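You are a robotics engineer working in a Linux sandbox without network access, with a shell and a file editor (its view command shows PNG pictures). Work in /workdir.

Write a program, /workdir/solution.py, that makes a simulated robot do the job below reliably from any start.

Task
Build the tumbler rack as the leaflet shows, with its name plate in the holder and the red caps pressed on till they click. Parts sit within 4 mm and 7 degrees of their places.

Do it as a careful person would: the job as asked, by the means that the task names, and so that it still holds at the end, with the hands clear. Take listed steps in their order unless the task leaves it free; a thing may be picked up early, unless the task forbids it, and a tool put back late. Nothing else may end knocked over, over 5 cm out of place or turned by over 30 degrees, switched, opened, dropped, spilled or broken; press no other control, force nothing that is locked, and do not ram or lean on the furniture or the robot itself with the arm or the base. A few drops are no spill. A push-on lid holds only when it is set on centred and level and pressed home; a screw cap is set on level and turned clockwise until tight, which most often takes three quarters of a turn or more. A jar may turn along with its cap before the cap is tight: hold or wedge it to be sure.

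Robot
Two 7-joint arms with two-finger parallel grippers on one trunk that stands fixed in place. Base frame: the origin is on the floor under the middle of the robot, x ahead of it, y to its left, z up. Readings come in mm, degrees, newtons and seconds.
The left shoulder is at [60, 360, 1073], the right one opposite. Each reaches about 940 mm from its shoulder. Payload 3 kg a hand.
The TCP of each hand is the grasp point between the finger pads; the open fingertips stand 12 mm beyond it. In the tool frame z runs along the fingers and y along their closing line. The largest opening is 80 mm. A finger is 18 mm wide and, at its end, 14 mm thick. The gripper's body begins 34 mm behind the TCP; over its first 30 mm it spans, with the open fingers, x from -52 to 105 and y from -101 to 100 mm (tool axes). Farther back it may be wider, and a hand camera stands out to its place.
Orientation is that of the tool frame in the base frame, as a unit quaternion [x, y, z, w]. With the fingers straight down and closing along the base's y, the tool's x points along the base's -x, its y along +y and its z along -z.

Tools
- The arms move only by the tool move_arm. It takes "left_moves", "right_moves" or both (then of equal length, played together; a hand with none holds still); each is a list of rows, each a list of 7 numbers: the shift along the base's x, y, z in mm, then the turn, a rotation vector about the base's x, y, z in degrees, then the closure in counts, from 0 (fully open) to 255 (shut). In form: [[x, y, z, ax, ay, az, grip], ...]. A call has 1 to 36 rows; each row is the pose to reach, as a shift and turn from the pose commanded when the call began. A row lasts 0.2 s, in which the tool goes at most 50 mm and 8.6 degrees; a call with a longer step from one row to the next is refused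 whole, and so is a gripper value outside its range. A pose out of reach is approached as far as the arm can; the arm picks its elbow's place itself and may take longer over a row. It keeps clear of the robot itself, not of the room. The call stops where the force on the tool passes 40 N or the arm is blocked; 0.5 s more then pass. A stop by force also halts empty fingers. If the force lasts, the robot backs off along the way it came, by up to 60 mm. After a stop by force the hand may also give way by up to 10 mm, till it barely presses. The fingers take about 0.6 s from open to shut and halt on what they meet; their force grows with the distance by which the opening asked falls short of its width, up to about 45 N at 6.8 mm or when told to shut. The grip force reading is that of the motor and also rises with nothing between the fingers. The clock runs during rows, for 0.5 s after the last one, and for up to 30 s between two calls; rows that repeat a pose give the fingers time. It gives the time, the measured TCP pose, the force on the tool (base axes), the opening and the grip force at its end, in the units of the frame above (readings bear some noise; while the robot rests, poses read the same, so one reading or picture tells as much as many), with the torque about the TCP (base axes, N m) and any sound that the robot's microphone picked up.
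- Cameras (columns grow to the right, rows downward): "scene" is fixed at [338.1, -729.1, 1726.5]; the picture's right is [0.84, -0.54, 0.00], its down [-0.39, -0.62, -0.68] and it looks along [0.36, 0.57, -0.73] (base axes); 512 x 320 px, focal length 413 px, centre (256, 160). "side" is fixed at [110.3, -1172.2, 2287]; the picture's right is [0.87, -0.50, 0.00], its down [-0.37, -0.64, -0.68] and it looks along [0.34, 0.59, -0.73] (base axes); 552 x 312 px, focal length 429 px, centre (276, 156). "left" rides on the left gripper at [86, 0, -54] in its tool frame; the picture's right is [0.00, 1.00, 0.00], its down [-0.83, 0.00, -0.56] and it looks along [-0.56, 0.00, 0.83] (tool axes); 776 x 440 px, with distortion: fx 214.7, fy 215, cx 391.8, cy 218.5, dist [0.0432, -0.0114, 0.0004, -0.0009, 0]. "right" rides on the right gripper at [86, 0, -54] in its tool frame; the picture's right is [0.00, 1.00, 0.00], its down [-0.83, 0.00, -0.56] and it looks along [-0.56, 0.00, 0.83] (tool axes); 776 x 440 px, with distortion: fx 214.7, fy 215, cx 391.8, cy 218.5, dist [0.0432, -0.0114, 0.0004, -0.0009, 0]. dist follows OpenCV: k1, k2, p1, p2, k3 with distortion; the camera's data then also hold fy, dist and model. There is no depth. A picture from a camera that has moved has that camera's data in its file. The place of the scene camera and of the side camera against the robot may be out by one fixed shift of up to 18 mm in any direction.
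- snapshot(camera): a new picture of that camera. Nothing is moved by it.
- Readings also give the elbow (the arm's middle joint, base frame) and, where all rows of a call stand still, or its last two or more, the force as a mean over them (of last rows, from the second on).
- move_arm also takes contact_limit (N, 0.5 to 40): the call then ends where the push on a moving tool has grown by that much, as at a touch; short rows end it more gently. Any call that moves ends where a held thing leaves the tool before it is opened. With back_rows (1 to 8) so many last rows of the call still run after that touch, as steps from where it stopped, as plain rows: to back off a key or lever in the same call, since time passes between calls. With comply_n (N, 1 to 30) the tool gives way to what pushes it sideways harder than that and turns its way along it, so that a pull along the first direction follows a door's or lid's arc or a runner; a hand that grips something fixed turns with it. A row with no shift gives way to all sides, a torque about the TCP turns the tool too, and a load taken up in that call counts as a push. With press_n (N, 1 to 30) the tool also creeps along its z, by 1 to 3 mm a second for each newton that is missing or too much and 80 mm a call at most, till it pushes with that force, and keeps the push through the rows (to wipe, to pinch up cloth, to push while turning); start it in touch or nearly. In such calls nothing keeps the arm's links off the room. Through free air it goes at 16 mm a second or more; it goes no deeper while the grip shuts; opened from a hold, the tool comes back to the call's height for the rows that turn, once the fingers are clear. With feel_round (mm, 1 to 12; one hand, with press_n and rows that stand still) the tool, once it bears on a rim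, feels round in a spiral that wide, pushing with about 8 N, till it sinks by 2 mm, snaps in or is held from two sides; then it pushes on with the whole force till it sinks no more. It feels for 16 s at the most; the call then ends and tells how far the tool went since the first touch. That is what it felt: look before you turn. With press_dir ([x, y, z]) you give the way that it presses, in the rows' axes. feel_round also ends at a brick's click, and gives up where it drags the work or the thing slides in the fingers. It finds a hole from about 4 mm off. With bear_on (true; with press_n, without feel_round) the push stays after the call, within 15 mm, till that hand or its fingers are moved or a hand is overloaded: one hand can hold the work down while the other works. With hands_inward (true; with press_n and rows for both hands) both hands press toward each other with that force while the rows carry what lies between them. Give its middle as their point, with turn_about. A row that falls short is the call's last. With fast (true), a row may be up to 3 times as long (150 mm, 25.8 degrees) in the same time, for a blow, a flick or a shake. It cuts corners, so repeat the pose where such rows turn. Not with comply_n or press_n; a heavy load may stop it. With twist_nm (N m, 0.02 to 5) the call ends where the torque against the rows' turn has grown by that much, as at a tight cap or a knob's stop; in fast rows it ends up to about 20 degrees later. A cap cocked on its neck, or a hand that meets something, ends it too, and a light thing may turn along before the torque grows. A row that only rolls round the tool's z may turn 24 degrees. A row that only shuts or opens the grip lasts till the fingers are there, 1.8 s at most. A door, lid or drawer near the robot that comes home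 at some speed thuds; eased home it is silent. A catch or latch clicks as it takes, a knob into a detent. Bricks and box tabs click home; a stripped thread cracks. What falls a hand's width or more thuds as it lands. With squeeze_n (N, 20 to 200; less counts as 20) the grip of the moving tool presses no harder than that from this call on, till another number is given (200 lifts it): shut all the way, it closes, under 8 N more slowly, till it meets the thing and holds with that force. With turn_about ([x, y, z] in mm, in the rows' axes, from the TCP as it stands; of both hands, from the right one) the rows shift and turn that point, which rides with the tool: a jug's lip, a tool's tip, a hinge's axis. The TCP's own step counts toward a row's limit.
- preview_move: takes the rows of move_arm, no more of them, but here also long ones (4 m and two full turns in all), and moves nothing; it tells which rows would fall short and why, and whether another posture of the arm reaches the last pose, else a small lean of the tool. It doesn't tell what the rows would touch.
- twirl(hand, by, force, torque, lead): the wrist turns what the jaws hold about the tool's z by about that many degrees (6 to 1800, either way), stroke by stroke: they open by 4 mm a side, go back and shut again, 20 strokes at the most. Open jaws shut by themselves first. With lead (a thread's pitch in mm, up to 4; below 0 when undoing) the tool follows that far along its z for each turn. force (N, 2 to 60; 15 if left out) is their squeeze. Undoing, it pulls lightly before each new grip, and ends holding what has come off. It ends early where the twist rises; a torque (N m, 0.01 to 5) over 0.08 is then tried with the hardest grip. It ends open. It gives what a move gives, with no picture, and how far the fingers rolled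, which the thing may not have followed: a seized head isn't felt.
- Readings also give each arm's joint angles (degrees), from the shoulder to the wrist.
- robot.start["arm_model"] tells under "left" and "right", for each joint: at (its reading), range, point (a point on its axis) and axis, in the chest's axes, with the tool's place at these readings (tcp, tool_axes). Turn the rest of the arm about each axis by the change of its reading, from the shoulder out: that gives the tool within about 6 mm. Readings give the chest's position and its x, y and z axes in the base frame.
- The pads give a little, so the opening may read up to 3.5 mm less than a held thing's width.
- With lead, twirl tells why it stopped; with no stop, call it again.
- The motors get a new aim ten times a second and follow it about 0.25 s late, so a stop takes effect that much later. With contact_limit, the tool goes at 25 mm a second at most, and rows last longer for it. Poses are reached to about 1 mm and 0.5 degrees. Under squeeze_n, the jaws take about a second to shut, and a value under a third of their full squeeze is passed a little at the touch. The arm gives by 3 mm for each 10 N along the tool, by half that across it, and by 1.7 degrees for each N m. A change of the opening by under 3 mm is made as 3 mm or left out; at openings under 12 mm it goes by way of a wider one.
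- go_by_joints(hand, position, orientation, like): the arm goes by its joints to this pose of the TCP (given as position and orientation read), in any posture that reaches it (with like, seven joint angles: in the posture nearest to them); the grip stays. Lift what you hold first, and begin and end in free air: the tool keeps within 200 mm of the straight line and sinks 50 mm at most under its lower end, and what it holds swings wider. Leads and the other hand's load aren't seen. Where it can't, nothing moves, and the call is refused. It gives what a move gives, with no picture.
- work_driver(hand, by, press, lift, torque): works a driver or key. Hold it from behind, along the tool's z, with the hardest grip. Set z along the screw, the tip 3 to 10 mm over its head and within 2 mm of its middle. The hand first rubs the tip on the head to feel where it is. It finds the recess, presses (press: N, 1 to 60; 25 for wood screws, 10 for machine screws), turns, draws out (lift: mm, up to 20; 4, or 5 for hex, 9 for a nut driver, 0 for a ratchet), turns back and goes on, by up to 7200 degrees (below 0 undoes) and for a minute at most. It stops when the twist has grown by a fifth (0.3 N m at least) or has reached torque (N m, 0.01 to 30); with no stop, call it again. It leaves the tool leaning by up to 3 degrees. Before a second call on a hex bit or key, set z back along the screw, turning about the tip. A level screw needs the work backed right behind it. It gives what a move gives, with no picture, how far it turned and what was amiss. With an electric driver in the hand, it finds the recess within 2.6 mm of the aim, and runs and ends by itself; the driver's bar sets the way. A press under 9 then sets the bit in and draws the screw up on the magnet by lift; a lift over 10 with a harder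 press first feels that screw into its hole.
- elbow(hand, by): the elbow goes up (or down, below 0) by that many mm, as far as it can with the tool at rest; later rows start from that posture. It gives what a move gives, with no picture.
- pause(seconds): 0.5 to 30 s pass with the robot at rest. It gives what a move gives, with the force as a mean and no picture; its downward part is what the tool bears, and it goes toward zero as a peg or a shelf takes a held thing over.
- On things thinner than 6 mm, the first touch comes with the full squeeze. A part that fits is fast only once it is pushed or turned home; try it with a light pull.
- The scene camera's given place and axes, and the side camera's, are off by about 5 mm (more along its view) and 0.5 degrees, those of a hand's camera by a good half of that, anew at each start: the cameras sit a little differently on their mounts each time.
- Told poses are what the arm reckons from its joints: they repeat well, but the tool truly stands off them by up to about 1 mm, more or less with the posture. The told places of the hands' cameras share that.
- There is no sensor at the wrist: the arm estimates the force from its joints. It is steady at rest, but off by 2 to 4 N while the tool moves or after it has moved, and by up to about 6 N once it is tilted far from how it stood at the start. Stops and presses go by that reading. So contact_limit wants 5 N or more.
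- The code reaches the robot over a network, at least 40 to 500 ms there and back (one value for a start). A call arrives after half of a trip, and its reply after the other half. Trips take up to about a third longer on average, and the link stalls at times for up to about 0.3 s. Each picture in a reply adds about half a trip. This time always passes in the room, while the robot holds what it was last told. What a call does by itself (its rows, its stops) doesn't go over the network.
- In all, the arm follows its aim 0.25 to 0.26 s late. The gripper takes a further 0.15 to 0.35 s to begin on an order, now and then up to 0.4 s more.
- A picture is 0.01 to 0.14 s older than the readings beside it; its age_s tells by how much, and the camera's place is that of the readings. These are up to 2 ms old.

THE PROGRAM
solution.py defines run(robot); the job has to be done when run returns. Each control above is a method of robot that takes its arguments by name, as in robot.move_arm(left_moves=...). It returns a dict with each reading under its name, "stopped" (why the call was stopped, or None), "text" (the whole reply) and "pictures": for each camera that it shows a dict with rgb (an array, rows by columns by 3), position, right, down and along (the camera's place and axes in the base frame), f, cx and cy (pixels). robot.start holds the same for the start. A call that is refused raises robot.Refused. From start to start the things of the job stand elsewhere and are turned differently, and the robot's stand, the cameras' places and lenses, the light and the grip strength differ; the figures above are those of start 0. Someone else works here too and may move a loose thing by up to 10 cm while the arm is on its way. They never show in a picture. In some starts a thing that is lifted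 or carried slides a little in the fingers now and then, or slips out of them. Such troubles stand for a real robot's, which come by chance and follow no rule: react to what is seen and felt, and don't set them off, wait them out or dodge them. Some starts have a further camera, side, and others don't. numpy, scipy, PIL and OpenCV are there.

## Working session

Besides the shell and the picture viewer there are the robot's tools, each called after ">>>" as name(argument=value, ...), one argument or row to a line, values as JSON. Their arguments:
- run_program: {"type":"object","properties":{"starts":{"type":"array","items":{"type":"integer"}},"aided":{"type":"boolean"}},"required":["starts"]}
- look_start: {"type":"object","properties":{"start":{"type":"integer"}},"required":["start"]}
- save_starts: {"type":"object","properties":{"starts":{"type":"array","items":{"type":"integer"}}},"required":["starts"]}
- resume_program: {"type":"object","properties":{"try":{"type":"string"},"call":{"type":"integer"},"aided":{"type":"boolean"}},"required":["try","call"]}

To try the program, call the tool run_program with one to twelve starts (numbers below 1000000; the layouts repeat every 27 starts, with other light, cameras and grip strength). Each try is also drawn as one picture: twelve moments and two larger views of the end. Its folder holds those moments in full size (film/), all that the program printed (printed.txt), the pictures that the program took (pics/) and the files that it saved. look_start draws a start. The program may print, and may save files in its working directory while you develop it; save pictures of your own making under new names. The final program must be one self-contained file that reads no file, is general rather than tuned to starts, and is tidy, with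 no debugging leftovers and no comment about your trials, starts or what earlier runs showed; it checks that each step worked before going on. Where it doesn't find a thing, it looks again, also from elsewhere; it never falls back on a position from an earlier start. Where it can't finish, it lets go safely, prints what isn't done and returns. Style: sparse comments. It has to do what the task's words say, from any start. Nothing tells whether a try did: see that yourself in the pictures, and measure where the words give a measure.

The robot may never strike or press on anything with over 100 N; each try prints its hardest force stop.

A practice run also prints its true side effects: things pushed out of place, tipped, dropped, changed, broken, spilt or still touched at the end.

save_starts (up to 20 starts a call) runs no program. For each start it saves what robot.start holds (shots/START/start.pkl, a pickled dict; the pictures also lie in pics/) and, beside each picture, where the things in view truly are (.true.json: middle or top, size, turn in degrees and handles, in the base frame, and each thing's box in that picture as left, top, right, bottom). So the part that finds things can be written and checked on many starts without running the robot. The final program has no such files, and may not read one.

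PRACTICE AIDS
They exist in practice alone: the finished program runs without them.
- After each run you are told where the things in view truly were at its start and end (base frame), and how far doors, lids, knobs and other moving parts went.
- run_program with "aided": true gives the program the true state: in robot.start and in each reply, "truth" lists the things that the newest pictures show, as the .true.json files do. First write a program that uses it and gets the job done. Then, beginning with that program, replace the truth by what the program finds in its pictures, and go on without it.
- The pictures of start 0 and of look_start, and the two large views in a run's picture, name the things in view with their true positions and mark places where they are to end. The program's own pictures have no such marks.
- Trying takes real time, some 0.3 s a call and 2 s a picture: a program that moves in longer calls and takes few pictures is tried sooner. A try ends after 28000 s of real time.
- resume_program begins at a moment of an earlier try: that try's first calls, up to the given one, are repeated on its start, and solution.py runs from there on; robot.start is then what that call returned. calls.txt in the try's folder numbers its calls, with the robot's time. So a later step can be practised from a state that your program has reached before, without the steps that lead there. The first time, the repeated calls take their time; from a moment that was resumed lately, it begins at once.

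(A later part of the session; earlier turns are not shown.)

```bash
cd /workdir && cat src/30_view.py src/40_find.py
```

```text
# ---------------------------------------------------------------- pictures

COLOURS = {"tan": (40, 22, 0.13, 0.62), "red": (2, 13, 0.3, 1), "green": (135, 35, 0.25, 1),
           "yellow": (47, 14, 0.5, 1), "blue": (220, 25, 0.3, 1)}  # hue, its spread, least and most saturation
MOUNT = shift(86, 0, -54) @ turn(Y * -34.16) @ turn(Z * 90)


def finger_boxes(gap):
    half = gap / 2
    return join(box(-w, w, s * half, s * (half + thick), z0, z1) for s in (-1, 1)
                for w, thick, z0, z1 in ((9, 12, 0, 12.3), (9, 14, -8, 0), (10, 17, -13, -8), (10.5, 26.5, -36, -13)))


@functools.cache
def hand_boxes(gap):
    return join([finger_boxes(gap), box(-18, 18, -102, 102, -52, -34), box(-26, 26, -104, 104, -126, -52),
                 box(-53, -26, -20, 20, -88, -46.5), box(26, 80, -10, 10, -98, -66),
                 placed(MOUNT, box(-22, 22, -13, 13, -25, -2)), box(-46, 46, -46, 46, -260, -100)])


class View:
    def __init__(self, picture, camera, screens=NO_BOXES):
        self.picture, self.camera, self.screens = picture, camera, screens
        self.rgb = cv2.GaussianBlur(np.asarray(picture["rgb"], np.float32), (0, 0), 0.6)

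    def hsv(self):
        high, low = self.rgb.max(-1), self.rgb.min(-1)
        grey = self.rgb[(high < 235) & (high > 70) & (high - low < 0.2 * high)]
        cast = np.median(grey / grey.mean(-1, keepdims=True), 0) if len(grey) else 1
        return cv2.cvtColor(np.float32(self.rgb / cast / 255), cv2.COLOR_RGB2HSV).transpose(2, 0, 1)

    def mask(self, colour):
        hue, saturation, value = self.hsv
        if colour == "ink":
            paper = cv2.morphologyEx(value, cv2.MORPH_CLOSE, np.ones((9, 9)))
            return (cv2.blur(value, (3, 3)) < 0.87 * paper) & (paper > 0.25) & (cv2.blur(saturation, (7, 7)) < 0.18)
        middle, spread, least, most = COLOURS[colour]
        return (abs(wrap(hue - middle)) < spread) & (saturation > least) & (saturation <= most) & (value > 0.06)

    def rays(self):
        """Unit rays in the camera's frame, one for each block of 2 x 2 pixels."""
        picture = self.picture
        lens = np.array([[picture["f"], 0, picture["cx"]], [0, picture["fy"], picture["cy"]], [0, 0, 1.0]])
        pixels = np.mgrid[1:self.rgb.shape[0]:2, 1:self.rgb.shape[1]:2][::-1].reshape(2, -1).T.astype(float)
        flat = cv2.undistortPoints(pixels[:, None].copy(), lens, np.array(picture["dist"]))[:, 0]
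        return unit(np.c_[flat, np.ones(len(flat))])

    def distances(self, boxes):
        """Per pixel, the distance to the nearest of the boxes."""
        rows, columns = self.rgb.shape[:2]
        free = free_sight(self.eye, self.rays @ self.camera[:3, :3].T, boxes).reshape(rows // 2, -1)
        return cv2.resize(free, (columns, rows), interpolation=cv2.INTER_NEAREST)

    @property
    def eye(self):
        return self.camera[:3, 3]

    def project(self, points):
        """Pixels of the points, and which of them lie in the picture."""
        local = (points - self.eye) @ self.camera[:3, :3]
        depth = np.maximum(local[..., 2], 1e-3)
        x, y = np.clip(local[..., 0] / depth, -3, 3), np.clip(local[..., 1] / depth, -3, 3)
        k1, k2, p1, p2, k3 = self.picture["dist"]
        r2 = x * x + y * y
        bulge = 1 + r2 * (k1 + r2 * (k2 + r2 * k3))
        u = self.picture["f"] * (x * bulge + 2 * p1 * x * y + p2 * (r2 + 2 * x * x))
        v = self.picture["fy"] * (y * bulge + p1 * (r2 + 2 * y * y) + 2 * p2 * x * y)
        u, v = u + self.picture["cx"] - 0.5, v + self.picture["cy"] - 0.5
        rows, columns = self.rgb.shape[:2]
        return np.stack([u, v], -1), (depth > 10) & (r2 < 3.6) & (u > 4) & (u < columns - 5) & (v > 4) & (v < rows - 5)

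    def sees(self, points, screens=NO_BOXES):
        pixels, clear = self.project(points)
        clear[clear] = ~hidden(points[clear], self.eye, join([self.screens, screens]))
        return pixels, clear


def sample(image, pixels):
    flat = pixels.reshape(-1, 2).astype(np.float32)
    padded = np.resize(flat, (-(-max(len(flat), 1) // 512), 512, 2))
    values = cv2.remap(image, padded, None, cv2.INTER_LINEAR, borderMode=cv2.BORDER_REPLICATE)
    return values.reshape(-1, *image.shape[2:])[:len(flat)].reshape(*pixels.shape[:-1], *image.shape[2:])


def visible_edges(view, shape, pose, screens):
    edges = placed_edges(pose, shape.edges)
    sight = unit(view.eye - edges[:, :3])
    first, second = (sight * edges[:, 6:9]).sum(1), (sight * edges[:, 9:12]).sum(1)
    index = np.nonzero((np.maximum(first, second) > 0.05) & view.project(edges[:, :3])[1]
                       & (np.abs((sight * edges[:, 3:6]).sum(1)) < 0.97))[0]
    lifted = edges[index, :3] + 0.5 * (edges[index, 6:9] + edges[index, 9:12])
    return index[~hidden(lifted, view.eye, join([view.screens, screens, placed(pose, shape.boxes)]))]


class Trace:
    """The picture's edges that lie near the edges of a shape."""

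    def __init__(self, view, shape, pose, index, reach):
        edges = placed_edges(pose, shape.edges[index])
        self.view, self.index, self.points = view, index, shape.edges[index, :3]
        self.pixels = view.project(edges[:, :3])[0]
        along = unit(view.project(edges[:, :3] + 0.2 * edges[:, 3:6])[0] - self.pixels)
        self.normals = np.c_[-along[:, 1], along[:, 0]]
        inward = view.project(edges[:, :3] - 0.2 * edges[:, 9:12])[0] - self.pixels
        self.normals *= np.where((inward * self.normals).sum(1) < 0, -1, 1)[:, None]
        offsets = np.arange(-2 * reach - 2, 2 * reach + 3) / 2
        profile = sample(view.rgb, self.pixels[:, None] + offsets[:, None] * self.normals[:, None])
        change = profile[:, 2:] - profile[:, :-2]
        slope = np.where(edges[:, 12:] != 0, edges[:, 12:] * change.mean(-1), norm(change) / 3 ** 0.5)
        before, here, after = slope[:, :-2], slope[:, 1:-1], slope[:, 2:]
        peak = (here > before) & (here >= after) & (here > 3) & (here > 0.25 * here.max(1, keepdims=True, initial=0))
        self.found = np.where(peak, offsets[2:-2] + 0.25 * (after - before) / np.maximum(2 * here - before - after, 1e-6), 1e3)
        self.strength = np.clip(here / 10, 0, 1)

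    def misses(self, pose):
        """Per sample: how far the nearest edge lies from it in pixels, and how plain that edge is."""
        now = ((self.view.project(apply(pose, self.points))[0] - self.pixels) * self.normals).sum(1)
        best = np.abs(self.found - now[:, None]).argmin(1)
        rows = np.arange(len(best))
        return self.found[rows, best] - now, self.strength[rows, best]

    def slopes(self, pose, pivot):
        points = apply(pose, self.points)
        pixels = self.view.project(points[:, None] + np.vstack([np.zeros(3), 0.1 * np.eye(3)]))[0]
        by_shift = ((pixels[:, 1:] - pixels[:, :1]) * self.normals[:, None]).sum(-1) / 0.1
        return np.hstack([by_shift, np.radians(np.cross(points - pivot, by_shift))])


class Fit:
    """Fits a shape's edges to pictures; slack is the doubt on the guess along and about the frame's axes."""

    def __init__(self, shape, guess, views, slack, screens=NO_BOXES, reaches=(5, 3, 2), frame=None, play=0.3):
        frame = shift(*guess[:3, 3]) if frame is None else frame
        axes = np.kron(np.eye(2), frame[:3, :3])
        prior = np.diag(1 / np.r_[slack, np.full(3 * len(views), play)] ** 2)
        state, pose, normal = np.zeros(len(prior)), guess, prior
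        for reach in reaches:
            traces = [Trace(v, shape, pose, visible_edges(v, shape, pose, screens), reach) for v in views]
            for width in (0.7 * reach, 0.5 * reach, 0.35 * reach, 0.25 * reach):
                normal, pull = prior.copy(), -prior @ state
                for k, trace in enumerate(traces):
                    own = np.r_[0:6, 6 + 3 * k:9 + 3 * k]
                    seen = moved(pose, state[own[6:]])
                    miss, strength = trace.misses(seen)
                    slopes = trace.slopes(seen, frame[:3, 3] + axes[:3, :3] @ state[:3])
                    slopes = np.hstack([slopes @ axes, slopes[:, :3]])
                    weight = strength / (1 + (miss / width) ** 2) ** 2 / max(width, 1.0) ** 2
                    normal[np.ix_(own, own)] += slopes.T @ (slopes * weight[:, None])
                    pull[own] += slopes.T @ (weight * miss)
                state += np.linalg.solve(normal, pull)
                pose = moved(frame, axes @ state[:6]) @ inv(frame) @ guess
        self.pose, self.traces, self.state = pose, traces, state
        self.doubt = np.sqrt(np.diag(np.linalg.inv(normal))[:6])
        hits = [trace.misses(moved(pose, state[6 + 3 * k:9 + 3 * k])) for k, trace in enumerate(traces)]
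        hits = [np.minimum(1, 2 * strength) * np.exp(-(miss / 0.9) ** 2) for miss, strength in hits]
        self.scores = [h.sum() / max(len(h), 12) for h in hits]
        self.count = sum(len(h) for h in hits)
        self.score = sum(h.sum() for h in hits) / max(self.count, 20)


# ---------------------------------------------------------------- finding things

def lattice(low, high, step):
    return np.stack(np.meshgrid(*[np.arange(a, b + 0.01, step) for a, b in zip(low, high)], indexing="ij"), -1)


def best_fit(fits):
    return max(fits, key=lambda fit: fit.score)


def polished(shape, fit_from, guesses, ways=range(6)):
    """The best fit from the guesses, jolted along and about the shape's axes while that betters it."""
    half = shape.high - shape.middle
    jolts = np.diag(np.r_[5, 5, 5, np.degrees(5 / np.maximum(np.roll(half, 1), np.roll(half, 2)))])[list(ways)]
    best = best_fit(map(fit_from, guesses))
    for _ in range(5):
        middle = best.pose @ shift(*shape.middle)
        new = best_fit(fit_from(middle @ moved(np.eye(4), jolt) @ shift(*-shape.middle)) for jolt in [*jolts, *-jolts])
        if new.score < best.score + 0.005:
            break
        best = new
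    return best


def match_pattern(views, measure, height, pattern, radius, yaws, across):
    """Poses on the table, best first, at which pattern(x, y) matches a measure of the pictures at a height."""
    points = lattice((440, across[0], TABLE + height), (1020, across[1], TABLE + height), 2.0)[:, :, 0]
    image = 0
    for view in views:
        pixels, clear = view.sees(points)
        image = image + measure(view, pixels) * clear
    local = lattice((-radius, -radius, 0), (radius, radius, 0), 2.0)[:, :, 0]
    found = []
    for yaw in yaws:
        x, y, _ = apply(turn(Z * -yaw), local).transpose(2, 0, 1)
        match = cv2.filter2D(np.float32(image), -1, np.float32(pattern(x, y)), borderType=cv2.BORDER_CONSTANT)
        peaks = np.argwhere(match == ndimage.maximum_filter(match, 7))
        for at in map(tuple, peaks[np.argsort(-match[tuple(peaks.T)])[:6]]):
            found.append((match[at], upright(*points[at][:2], TABLE, yaw)))
    return [pose for _, pose in sorted(found, key=lambda f: -f[0])]


def contrast(view, pixels):
    light = np.log(sample(view.rgb, pixels).mean(-1) + 15)
    return np.clip(light - cv2.GaussianBlur(light, (0, 0), 5), -0.25, 0.25)


def whiteness(view, pixels):
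    """From -1 for dark grey to 1 for the table's white; 0 for colours."""
    saturation, value = (sample(channel, pixels) for channel in view.hsv[1:])
    return np.clip(6 * (value / np.percentile(view.hsv[2], 92) - 0.72), -1, 1) * (saturation < 0.17)


def find_floor(view, shape=FLOOR, yaw=0.0):
    """Seeks the floor's grid all over one picture; its turn is found within 45 degrees of yaw."""
    def bars(x, y):
        waves = np.maximum(np.cos(x * 2 * np.pi / GRID), np.cos(y * 2 * np.pi / GRID))
        return (waves - 0.4) * (np.maximum(abs(x), abs(y)) < 108)

    def best_of(guesses):
        return best_fit(Fit(shape, guess, [view], (5, 5, 4, 0.5, 0.5, 2), reaches=(3, 2, 2)) for guess in guesses)

    best = best_of(match_pattern([view], contrast, FLOOR_TOP, bars, 156, yaw + np.arange(-45, 45, 1.5), (-340, 340))[:6])
    for _ in range(3):
        best = best_of([best.pose @ shift(i * GRID, j * GRID) for i in (0, -1, 1) for j in (0, -1, 1)])
    return best


def find_mat(views, across, screens):
    def dark_patch(x, y):
        out = np.maximum(abs(x) - MAT.high[0], abs(y) - MAT.high[1])
        return np.sign(out) * (abs(out) < 14)

    guess = match_pattern(views, whiteness, MAT_TOP, dark_patch, 220, np.arange(-16, 17), across)[0]
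    return polished(MAT, lambda pose: Fit(MAT, pose, views, (4, 4, 0.1, 0.01, 0.01, 2), screens, (4, 2)),
                    [guess @ shift(y=y) for y in (-12, -6, 0, 6, 12)], (0, 1, 5))


def find_table_corner(views, across):
    """The table's front right corner."""
    def corner(x, y):
        within = np.minimum(x, y)
        return np.sign(within) * (abs(within) < 20)

    return match_pattern(views, whiteness, 0, corner, 250, [0], across)[0][:2, 3]


def grid_seen(view, floor):
    """The pixels of the floor's grid, and those at which its holes do show."""
    holes = np.zeros(view.rgb.shape[:2], np.float32)
    for x, y in itertools.product(np.arange(-4.5, 5) * GRID, repeat=2):
        pixels, within = view.project(apply(floor, [(*at, FLOOR_TOP) for at in square(GRID / 2 - 3, x, y)]))
        if within.all():
            cv2.fillConvexPoly(holes, np.int32(pixels.round()), 1)

    def near(image):
        return cv2.GaussianBlur(image, (0, 0), 4)

    dark, light = near(holes) - holes, view.hsv[2] - near(view.hsv[2])
    grid = cv2.morphologyEx(holes, cv2.MORPH_CLOSE, np.ones((13, 13))) > 0
    return grid, grid & (near(dark * light) > 0.4 * np.sqrt(near(dark ** 2) * near(light ** 2)))


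def evidence(view, colour, floor, same, screens):
    """Per pixel: whether it speaks for or against a further thing of that colour, and up to what distance."""
    mask = view.mask(colour)
    image = np.where(mask, view.distances(grown(same, 1)) > 2000, -1.5)
    image[(view.rgb.min(-1) > 250) & ndimage.binary_closing(mask, iterations=5) & ~mask] = 0
    if colour == FLOOR.colour:
        grid, bare = grid_seen(view, floor)
        image[(view.distances(placed(floor, grown(FLOOR.boxes, 1))) < 2000) & ~grid] = 0
        image[bare] = -1
    return np.dstack([cv2.GaussianBlur(np.float32(image), (0, 0), 1.2), view.distances(join([view.screens, screens])) + 6])


def likely_poses(shape, views, images, space, level):
    """Lists of poses (standing, lying, leaning) in which the shape lies within its colour in all the pictures."""
    def votes(points, least=-2):
        total = 0
        for view, image in zip(views, images):
            pixels, within = view.project(points)
            vote, limit = np.moveaxis(sample(image, pixels), -1, 0)
            total = total + np.maximum(vote, least) * within * (norm(points - view.eye) < limit)
        return total

    def rate(poses):
        return votes(probes @ poses[:, :3, :3].transpose(0, 2, 1) + poses[:, None, :3, 3], -2 * (weights > 0)) @ weights

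    def scattered(points, rolls):
        poses = np.tile(np.eye(4), (len(rolls), 1, 1))
        poses[:, :3, :3] = Rotation.from_euler("xz", np.c_[rolls, random.uniform(0, 360, len(rolls))], True).as_matrix()
        poses[:, :3, 3] = random.choice(points[np.argsort(-votes(points))[:len(rolls) // 5]], len(rolls))
        return poses[np.argsort(-rate(poses))]

    def refined(pose, stiffness):
        up = pose[2, :3]
        for size in np.geomspace(max(4, radius / 10), 0.7, 14):
            tries = np.tile(pose, (120, 1, 1))
            spins = Rotation.from_rotvec(random.normal(0, size, (119, 3)) / arms)
            tries[1:, :3, :3] = pose[:3, :3] @ spins.as_matrix()
            tries[1:, :3, 3] += random.normal(0, size, (119, 3))
            rates = rate(tries) - stiffness * norm(tries[:, 2, :3] - up)
            pose = tries[rates.argmax()]
        return rates.max(), pose @ shift(*-centre)

    random = np.random.default_rng(0)
    centre, radius = (shape.skin.min(0) + shape.skin.max(0)) / 2, norm(shape.size) / 2
    probes, arms = np.vstack([shape.skin, shape.halo]) - centre, np.sqrt(radius ** 2 - shape.size ** 2 / 4)
    weights = np.array([sign / len(points) for sign, points in ((1, shape.skin), (-1, shape.halo)) for _ in points])
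    feet = space[space[:, 2] == TABLE]
    feet[:, 2] = level(feet)
    count = 20000 if shape in PANELS else 8000
    for points, rolls, stiffness in ((feet + Z * centre[2], np.zeros(count), 0.5),
                                     (feet + Z * (centre[1] + shape.high[1]), np.full(count, 90), 0.5),
                                     (space, random.uniform(0, 360, count), 0)):
        poses, found = scattered(points, rolls), []
        while len(poses) and len(found) < (4 if stiffness else 8):
            found.append(refined(poses[0], stiffness))
            poses = poses[norm(poses[:, :3, 3] - poses[0, :3, 3]) > 28]
        yield [pose for rating, pose in sorted(found, key=lambda f: -f[0]) if rating > 0.2]


def rested(shape, pose, level):
    """The nearest pose in which the shape rests flat on what is under it."""
    axes = np.vstack([pose[:3, :3].T, -pose[:3, :3].T])
    up = axes[axes[:, 2].argmax()]
    flat = moved(pose @ shift(*shape.middle), np.r_[0, 0, 0, unit(np.cross(up, Z)) * np.degrees(np.arccos(min(up[2], 1)))])
    height = level(flat[:3, 3])
    flat = flat @ shift(*-shape.middle)
    return shift(z=height - apply(flat, corners(shape.boxes))[:, 2].min()) @ flat


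def either_end(shape, pose):
    ends = [pose] if shape in (CAP, PLATE) else [pose, pose @ shape.swung(X * 180, Z * (58 if shape is POST else 39))]
    return [end for end in ends if shape is not POST or tilt_of(end) < 165]


def variants(shape, pose, level):
    """Poses that the colour alone does not tell from this one."""
    if shape is CAP:
        level_pose = shift(*apply(pose, CAP.middle) - CAP.middle)
        return [pose] + [level_pose @ CAP.swung([*lean, 0]) for lean in [(0, 0), *circle(20, 6)]]
    if shape is PLATE:
        return [pose @ PLATE.swung(X * roll, PLATE.skin.mean(0)) for roll in range(0, 360, 12)]
    ends = either_end(shape, pose)
    if shape is POST:
        return [p @ turn(Z * yaw) for end in ends for p in (end, rested(shape, end, level)) for yaw in range(0, 80, 22)]
    return [end @ shift(x) for end in ends for x in (-14, -7, 0, 7, 14)]


def right_way_up(pose, views):
    """A cap's rims look the same either way up; the hole in its underside tells."""
    if tilt_of(pose) > 90:
        pose = pose @ CAP.swung(X * 180, Z * 6)
    points = [(x, y, 12) for x, y in [*circle(3, 8), *circle(10, 8)]]
    hole = 0.0
    for view in views:
        pixels, clear = view.sees(apply(pose, points))
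        light = sample(view.hsv[2], pixels)
        facing = max(0, unit(view.eye - pose[:3, 3]) @ pose[:3, 2]) ** 2 * clear.all()
        hole += facing * np.sign(0.85 * np.sort(light[8:])[1] - light[:8].min())
    return pose @ CAP.swung(X * 180, Z * 6) if hole > 0 else pose


def fit_loose(shape, guesses, views, screens, level):
    """Fits a loose part, as resting flat unless a leaning pose suits the pictures clearly better."""
    def fit_from(pose, slack=(3, 3, 3, 8, 8, 8)):
        return Fit(shape, pose, views, slack, screens, (4, 2), shift(*apply(pose, shape.middle)))

    flat = polished(shape, lambda pose: fit_from(rested(shape, pose, level), (4, 4, 1, 0.5, 0.5, 8)), guesses)
    leaning = polished(shape, fit_from, [*guesses, flat.pose]) if flat.score < 0.8 else flat
    return leaning if leaning.score > flat.score + 0.1 else flat


def clamped(shape, held, gap):
    """The nearest pose in the tool's frame that pads at this gap allow."""
    pinch = apply(inv(held), (0, 0, 0))
    across = held[1, :3].copy()
    across[2] = 0
    widths = (shape.high - shape.low)[:2]
    flat = np.argmax(abs(across))
    if shape is not CAP and abs(gap - widths[flat]) < 1.5:
        across[1 - flat] = 0
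    across = unit(across)
    spin = Rotation.align_vectors([Y], [held[:3, :3] @ across])[0].as_rotvec(degrees=True)
    return shift(y=pinch @ across) @ turn(spin) @ held


def fit_held(shape, held, tool, gap, views, screens):
    """Fits a part in the fingers, where it may have slid or swung."""
    def fit_from(pose):
        return Fit(shape, tool @ clamped(shape, inv(tool) @ pose, gap), views, (4, 0.7, 4, twist, 6, twist), screens, frame=tool)

    twist = 4 if shape is POST and gap > 29.5 else 0.8
    return polished(shape, fit_from, [tool @ turn(Y * swing) @ held for swing in (0, -12, 12)])


def coloured(shape, pose, views, screens):
    """The share of the shape's visible skin that shows its colour."""
    if shape.colour not in COLOURS:
        return 0.5
    seen = [(view, *view.sees(apply(pose, shape.skin), screens)) for view in views]
    shown = np.concatenate([sample(np.float32(view.mask(shape.colour)), pixels)[clear] for view, pixels, clear in seen])
    return shown.sum() / max(len(shown), 1)


def is_there(shape, fit, views, screens):
    return fit.score > 0.45 and fit.score + coloured(shape, fit.pose, views, screens) > 1.1


def calibrate(sightings):
    """The cameras' mounts, the floor's pose and the misfit, from (hand, tool pose, floor as its camera saw it)."""
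    def unpack(x):
        return {hand: moved(MOUNT, x[6 * k:6 * k + 6]) for k, hand in enumerate(HANDS)}, upright(*x[12:])

    def misses(x):
        mounts, floor = unpack(x)
        steps = [step_between(floor, tool @ mounts[hand] @ seen) / [0.8, 0.8, 0.8, 0.15, 0.15, 0.15]
                 for hand, tool, seen in sightings]
        return np.r_[np.ravel(steps), x[:12] / np.tile([3, 3, 3, 0.4, 0.4, 0.4], 2), (x[14] - TABLE) / 0.5]

    first = sightings[0][1] @ MOUNT @ sightings[0][2]
    result = least_squares(misses, np.r_[np.zeros(12), first[:3, 3], yaw_of(first)], loss="soft_l1", f_scale=2)
    LOG('calib', result.x, abs(result.fun[:6 * len(sightings)]).max())  # DEV
    return *unpack(result.x), abs(result.fun[:6 * len(sightings)]).max()
```

```bash
cd /workdir && cat src/50_arms.py src/60_scene.py
```

```text
# ---------------------------------------------------------------- arms

SHOULDER = {hand: np.array([60.0, 360.0 * side, 1073.0]) for hand, side in SIDE.items()}
FULL_STRETCH = 719.3
OPEN = 80.0


def wrist_of(hand, tool):
    axis = tool[:3, 2]
    behind = tool[:3, 3] - 207 * axis
    toward = SHOULDER[hand] - behind
    return behind + 88 * unit(toward - axis * (toward @ axis))


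def spare_reach(hand, tool):
    return FULL_STRETCH - norm(wrist_of(hand, tool) - SHOULDER[hand])


def spare_roll(hand, tool):
    toward = (wrist_of(hand, tool) - tool[:3, 3]) @ tool[:3, :3]
    return 164 - abs(wrap(SIDE[hand] * np.degrees(np.arctan2(toward[1], toward[0])) + 45))


def arm_boxes(hand, tool):
    """Rough boxes round the wrist and the forearm."""
    wrist, behind = wrist_of(hand, tool), tool[:3, 3] - 207 * tool[:3, 2]
    span = SHOULDER[hand] - wrist
    elbow = wrist + 0.55 * span + Z * np.sqrt(max(0.0, 393 ** 2 - (0.55 * norm(span)) ** 2))
    boxes = []
    for a, b, half in ((behind, wrist, 46), (wrist, elbow, 50)):
        along = unit(b - a)
        across = unit(np.cross(along, Z + 1e-3))
        boxes.append([(a + b) / 2, along, across, np.cross(along, across), [norm(b - a) / 2 + 35, half + 20, half]])
    return np.array(boxes)


def lean_and_heading(hand, tool):
    """Splits a tool's turn; the heading is counted the way round that the wrist can go."""
    lean = unit(np.cross(-Z, tool[:3, 2])) * np.degrees(np.arccos(np.clip(-tool[2, 2], -1, 1)))
    out = tool[:3, 3] - SHOULDER[hand]
    easy = np.degrees(np.arctan2(out[1], out[0])) - 45 * SIDE[hand]
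    return np.r_[lean, easy + wrap(yaw_of(turn(-lean) @ tool) + 180 - easy)]


def way(hand, poses, stride=45.0, twist=8.0):
    """Evenly spaced poses along the legs between the given ones, without the first."""
    steps = []
    for a, b in zip(poses, poses[1:]):
        start, end = (np.r_[pose[:3, 3], lean_and_heading(hand, pose)] for pose in (a, b))
        change = end - start
        count = int(max(norm(change[:3]) / stride, (norm(change[3:6]) + abs(change[6])) / twist)) + 1
        for k in range(1, count + 1):
            at = start + change * k / count
            steps.append(shift(*at[:3]) @ turn(at[3:6]) @ tool_at((0, 0, 0), at[6]))
    return steps


class Arms:
    def __init__(self, robot):
        self.robot, self.reading = robot, robot.start
        self.aim = {hand: self.tool(hand) for hand in HANDS}
        self.opening = {hand: OPEN for hand in HANDS}
        self.heard = ""

    def tool(self, hand):
        pose = shift(*self.reading[hand + "_position"])
        pose[:3, :3] = Rotation.from_quat(self.reading[hand + "_orientation"]).as_matrix()
        return pose

    def gap(self, hand):
        return self.reading[hand + "_finger_gap"]

    def force(self, hand):
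        return np.array(self.reading[hand + "_force"])

    def boxes(self, hand):
        return join([placed(self.tool(hand), hand_boxes(self.gap(hand))), arm_boxes(hand, self.tool(hand))])

    def rows(self, hand, poses):
        counts = int(round(255 * (1 - self.opening[hand] / OPEN)))
        return [[*map(float, step_between(self.aim[hand], pose)), counts] for pose in poses]

    def play(self, poses, **options):
        """Runs the poses given for each hand; returns why it stopped early, or None."""
        length = max(len(p) for p in poses.values())
        poses = {hand: p + p[-1:] * (length - len(p)) for hand, p in poses.items()}
        for first in range(0, length, 36):
            batch = {hand: p[first:first + 36] for hand, p in poses.items()}
            self.reading = self.robot.move_arm(**{h + "_moves": self.rows(h, p) for h, p in batch.items()}, **options)
            self.heard += self.reading["text"]
            stopped = self.reading["stopped"]
            LOG.move(self, batch, options)  # DEV
            for hand, p in batch.items():
                lag = step_between(p[-1], self.tool(hand))
                lost = stopped or norm(lag[:3]) > 2.5 or norm(lag[3:]) > 1.2
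                self.aim[hand] = moved(p[-1], lag * (1.0 if lost else 0.3))
            if stopped:
                return stopped
        return None

    def move(self, hand, *poses, stride=45.0, **options):
        return self.play({hand: way(hand, [self.aim[hand], *poses], stride)}, **options)

    def pass_through(self, hand, poses):
        """Moves by way of the poses, halting at each so that no corner is cut."""
        legs = [way(hand, leg) for leg in zip([self.aim[hand], *poses], poses) if norm(step_between(*leg)) > 0.1]
        return self.play({hand: [pose for leg in legs for pose in leg + leg[-1:]]}) if legs else None

    def move_exactly(self, hand, *poses, **options):
        """Moves on from where the tool is read to be, which takes out its standing lag."""
        self.aim[hand] = self.tool(hand)
        return self.move(hand, *poses, **options)

    def move_both(self, poses):
        return self.play({hand: way(hand, [self.aim[hand], *p]) for hand, p in poses.items()})

    def nudge(self, hand, step, **options):
        return self.move(hand, moved(self.aim[hand], np.asarray(step, float)), **options)

    def grip(self, hand, opening):
        self.opening[hand] = float(np.clip(opening, 0, OPEN))
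        self.play({hand: [self.aim[hand]]})

    def can_follow(self, hand, poses):
        steps = way(hand, [self.aim[hand], *poses], 250, 40)
        try:
            text = self.robot.preview_move(**{hand + "_moves": self.rows(hand, steps)})["text"]
        except self.robot.Refused as refusal:
            LOG('  refused', refusal)  # DEV
            return False
        if "short" in text: LOG('  preview', len(steps), text[:600])  # DEV
        return "short" not in text


# ---------------------------------------------------------------- what is where

class Part:
    def __init__(self, shape, pose):
        self.shape, self.pose = shape, pose

    @property
    def boxes(self):
        return placed(self.pose, self.shape.boxes)

    @property
    def middle(self):
        return apply(self.pose, self.shape.middle)


class Seat(Part):
    """A part's place in the floor's frame; depth is the way from its first touch to home."""

    def __init__(self, shape, depth, x, y, z, yaw=0.0):
        super().__init__(shape, upright(x, y, z, yaw))
        self.depth, self.filled = depth, False


def rack_seats():
    foot = FLOOR_TOP - TENON
    return ([Seat(PLATE, TENON, -142, 0, foot, 90)]
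            + [Seat(POST, TENON, x, y, foot) for x, y in square(POST_PITCH)]
            + [Seat(WALL, 80, x, y, FLOOR_TOP, 90 * bool(x)) for x, y in fourfold([(POST_PITCH, 0)])]
            + [Seat(LOWER, 79, x, 0, FLOOR_TOP, 90) for x in (-NOTCH, NOTCH)]
            + [Seat(UPPER, 79, 0, y, FLOOR_TOP) for y in (-NOTCH, NOTCH)]
            + [Seat(CAP, PEG_TOP - POST_TOP, x, y, foot + POST_TOP) for x, y in square(POST_PITCH)])


# What stands on the mats, in a mat's frame, and the furniture, from the table's front right corner.
PANEL_SLOTS = [shift(0, 31 * (k - 3.5), MAT_TOP) for k in range(8)]
PLATE_SLOT = upright(-90, 0, MAT_TOP, 90)
COMBS = join(box(x - 9, x + 9, -117, 117, 0, 28) for x in (-74, 74))
NESTS = join([box(77, 103, y - 13, y + 13, 0, 26.5) for y in (-93, -31, 31, 93)] + [box(-98, -82, -26, 26, 0, 22)])
FURNITURE = join([box(275, 600, -200, 23, 0, 86), box(330, 560, -200, -60, 0, 180), box(30, 520, 1010, 1250, 0, 50),
                  placed(shift(x=412) @ turn(Y * 30), box(0, 10, 280, 800, 0, 330))])


class Scene:
    def __init__(self, arms):
        self.arms = arms
        self.mounts = dict.fromkeys(HANDS, MOUNT)
        self.seats, self.loose, self.mats = rack_seats(), [], {}
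        self.floor = self.corner = None
        self.ground = self.fixtures = NO_BOXES

    def look(self, hand):
        picture = self.arms.robot.snapshot(camera=hand)["pictures"][hand]
        tool = self.arms.tool(hand)
        fingers = placed(tool, grown(hand_boxes(self.arms.gap(hand) + 4)[:10], 2))
        view = View(picture, tool @ self.mounts[hand], join([fingers, self.arms.boxes(OTHER[hand])]))
        view.hand, view.tool = hand, tool
        LOG.view(view, self)  # DEV
        return view

    def level(self, points):
        def over(pose, shape):
            return (abs(apply(inv(pose), points)[..., :2]) < shape.high[:2]).all(-1)

        return TABLE + np.maximum(FLOOR_TOP * over(self.floor, FLOOR), sum(MAT_TOP * over(m, MAT) for m in self.mats.values()))

    def rack(self, without=None):
        """The floor with the parts that sit on it."""
        parts = [seat for seat in self.seats if seat.filled and seat is not without]
        return Shape("rack", "tan", [FLOOR.edges, HOLDER.edges] + [placed_edges(p.pose, p.shape.edges) for p in parts],
                     [FLOOR.boxes] + [p.boxes for p in parts])

    def rack_boxes(self, without=None):
        return placed(self.floor, join([FLOOR.boxes] + [s.boxes for s in self.seats if s.filled and s is not without]))

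    def work_place(self):
        """Where the floor is best built on: squared up, as near as it is borne, and between the mats."""
        pose = upright(0, 0, self.floor[2, 3], 90 * round(yaw_of(self.floor) / 90))
        outline = apply(pose, corners(FLOOR.boxes))
        right = apply(self.mats["right"], corners(MAT.boxes))[:, 1].max() - outline[:, 1].min() + 14
        left = apply(self.mats["left"], corners(MAT.boxes))[:, 1].min() - outline[:, 1].max() - 14
        x = self.corner[0, 3] + 12 - min(apply(pose, seat.middle)[0] for seat in self.seats)
        return shift(x, np.clip(0, right, left) if right < left else (right + left) / 2) @ pose

    def parts(self, without=None):
        seated = [Part(s.shape, self.floor @ s.pose) for s in self.seats if s.filled and s is not without]
        return [Part(FLOOR, self.floor)] + seated + [part for part in self.loose if part is not without]

    def screens(self, without=None):
        return join([self.fixtures] + [part.boxes for part in self.parts(without)])

    def missing(self, shape):
        return (sum(seat.shape is shape and not seat.filled for seat in self.seats)
                - sum(part.shape is shape for part in self.loose))

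    def map_table(self, views):
        """Finds the floor, the mats and the table's corner, and sets the cameras right by the floor."""
        fits = [(view, find_floor(view)) for view in views]
        fits = [(view, fit.pose) for view, fit in fits if fit.score > 0.68 and fit.count > 300]
        if any(sum(view.hand == hand for view, _ in fits) < 2 for hand in HANDS):
            raise Setback("the rack floor is not found")
        fits = [(view, pose @ turn(Z * 90 * round(wrap(yaw_of(fits[0][1]) - yaw_of(pose)) / 90))) for view, pose in fits]
        sides = [turn(Z * yaw) for yaw in (0, 90, 180, 270)]
        scores = [sum(Fit(HOLDER, pose @ side, [view], (0.5, 0.5, 0.5, 0.1, 0.1, 0.1), reaches=(2,)).score ** 2
                      for view, pose in fits) for side in sides]
        LOG('holder', np.array(scores))  # DEV
        side = sides[int(np.argmax(scores))]
        self.mounts, self.floor, misfit = calibrate([(v.hand, v.tool, inv(v.camera) @ pose @ side) for v, pose in fits])
        if misfit > 6 or max(scores) < 1.3 * sorted(scores)[-2]:
            raise Setback("the pictures of the rack floor do not agree")
        for view in views:
            view.camera = view.tool @ self.mounts[view.hand]
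        for hand, side in SIDE.items():
            fit = find_mat(views, sorted((0, 640 * side)), placed(self.floor, FLOOR.boxes))
            LOG('mat', fit.pose, fit.score)  # DEV
            if fit.score < 0.3:
                raise Setback(f"the {hand} mat is not found")
            self.mats[hand] = fit.pose
        self.corner = shift(*find_table_corner(views, self.mats["right"][1, 3] - [400, 140]), TABLE)
        self.ground = join([placed(self.corner, box(0, 800, 0, 1250, -60, 0))]
                           + [placed(mat, MAT.boxes) for mat in self.mats.values()])
        self.fixtures = join(map(placed, (self.mats["left"], self.mats["right"], self.corner), (COMBS, NESTS, FURNITURE)))

    def has_room(self, shape, pose, slack):
        return clearance(placed(pose, shape.boxes), join([self.ground] + [part.boxes for part in self.parts()])) > -slack

    def accept(self, shape, fit, views):
        good = fit.score > 0.5 and fit.count > 30 and is_there(shape, fit, views, self.screens()) and self.has_room(shape, fit.pose, 4)
        LOG('  found' if good else '  not', shape.name, fit.pose, fit.score, fit.count, coloured(shape, fit.pose, views, self.screens()))  # DEV
        if good:
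            self.loose.append(Part(shape, right_way_up(fit.pose, views) if shape is CAP else fit.pose))
        return good

    def find_in_stands(self, views):
        slots = [self.mats["left"] @ slot for slot in PANEL_SLOTS]
        for slot in slots:
            others = join(placed(other, WALL.boxes) for other in slots if other is not slot)
            shape = max(PANELS, key=lambda s: coloured(s, slot, views["left"], others))
            if self.missing(shape) > 0:
                fit = polished(shape, lambda pose: Fit(shape, pose, views["left"], (4, 3, 1, 1, 0.5, 2), others, (3, 2)),
                               [slot], (0, 1))
                self.accept(shape, fit, views["left"])
        if self.missing(PLATE) > 0:
            guesses = [self.mats["right"] @ PLATE_SLOT @ shift(y=y) for y in (-3, 0, 3)]
            self.accept(PLATE, fit_loose(PLATE, guesses, views["right"], self.screens(), self.level), views["right"])

    def find_scattered(self, shape, views, around, radius):
        space = apply(self.corner, lattice((0, 0, 0), (470, 1120, 130), 5.0).reshape(-1, 3))
        space = space[norm(space[:, :2] - around[:2]) < radius]
        space = space[~inside(space, grown(placed(self.corner, FURNITURE), [8, 8, 50]))]
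        while self.missing(shape) > 0:
            same = join([p.boxes for p in self.parts()[1:] if p.shape is shape] + [self.fixtures] * (shape is PLATE))
            screens = self.screens()
            images = [evidence(view, shape.colour, self.floor, same, screens) for view in views]
            poses = [pose for group in likely_poses(shape, views, images, space, self.level)
                     for pose in [p for p in group if self.has_room(shape, p, shape.size[2] / 2)
                                  and coloured(shape, p, views, screens) > 0.4][:2]]
            fits = [best_fit(Fit(shape, guess, views, (4, 4, 4, 4, 4, 8), screens, (4, 2))
                             for guess in variants(shape, pose, self.level)) for pose in poses]
            fits = sorted((fit for fit in fits if fit.count > 30 and self.has_room(shape, fit.pose, 8)), key=lambda fit: -fit.score)
            finals = (best_fit(fit_loose(shape, [end], views, screens, self.level) for end in either_end(shape, fit.pose))
                      for fit in fits[:3])
            if not any(self.accept(shape, fit, views) for fit in finals):
                return

    def register(self, view, point, screens=NO_BOXES, without=None):
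        """The floor's pose as this picture has it, most exact near the point."""
        rack = self.rack(without)
        screens = join([screens] + [part.boxes for part in self.loose])

        def fit_from(pose):
            return Fit(rack, pose, [view], (3, 3, 1.5, 0.2, 0.2, 1), screens, frame=shift(*point))

        fit = fit_from(self.floor)
        if fit.score < 0.6:
            found = find_floor(view, rack, yaw_of(self.floor)).pose
            fit = polished(rack, fit_from, [fit.pose, upright(*found[:2, 3], TABLE, yaw_of(found))], (0, 1, 5))
        LOG('  register', view.hand, fit.score, fit.count, step_between(self.floor, fit.pose))  # DEV
        if fit.score < 0.5:
            raise Setback("the rack is not seen")
        at = apply(inv(fit.pose), point)
        self.floor = upright(*point[:2], TABLE, yaw_of(fit.pose)) @ shift(*-at[:2])
        return fit.pose

    def confirm(self, view, part):
        """Measures a loose part anew, or forgets it if it is no longer there."""
        screens = self.screens(part)
        lean = 0.7 if norm(step_between(part.pose, rested(part.shape, part.pose, self.level))) < 4 else 2

        def fit_from(pose):
            return Fit(part.shape, pose, [view], (2.5, 2.5, 1, lean, lean, 4), screens, frame=shift(*part.middle))

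        fit = best_fit(fit_from(shift(*off) @ part.pose) for off in [(0, 0), *circle(3, 4)])
        LOG('  confirm', part.shape.name, fit.score, fit.count, coloured(part.shape, fit.pose, [view], screens), step_between(part.pose, fit.pose))  # DEV
        if not is_there(part.shape, fit, [view], screens):
            self.loose.remove(part)
            raise Setback(f"the {part.shape.name} is no longer where it was")
        part.pose = fit.pose

    def inspect(self, views, seat):
        """The part as it sits at a seat, and by how much it is out of place; None if there is none."""
        shape, screens = seat.shape, self.screens(seat)
        home = self.floor @ seat.pose
        fit = polished(shape, lambda pose: Fit(shape, pose, views, (1, 1, 3, 2, 2, 2), screens, (4, 2), pose),
                       [shift(z=z) @ home for z in np.arange(0, seat.depth + 5, 5)], (2, 3, 4))
        off = step_between(home @ shift(*shape.middle), fit.pose @ shift(*shape.middle))
        LOG('  inspect', shape.name, fit.score, fit.count, coloured(shape, fit.pose, views, screens), off)  # DEV
        if is_there(shape, fit, views, screens):
            return Part(shape, fit.pose), norm(off[:3]) + np.radians(tilt_of(fit.pose)) * shape.high[0]
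        return None, np.inf
```

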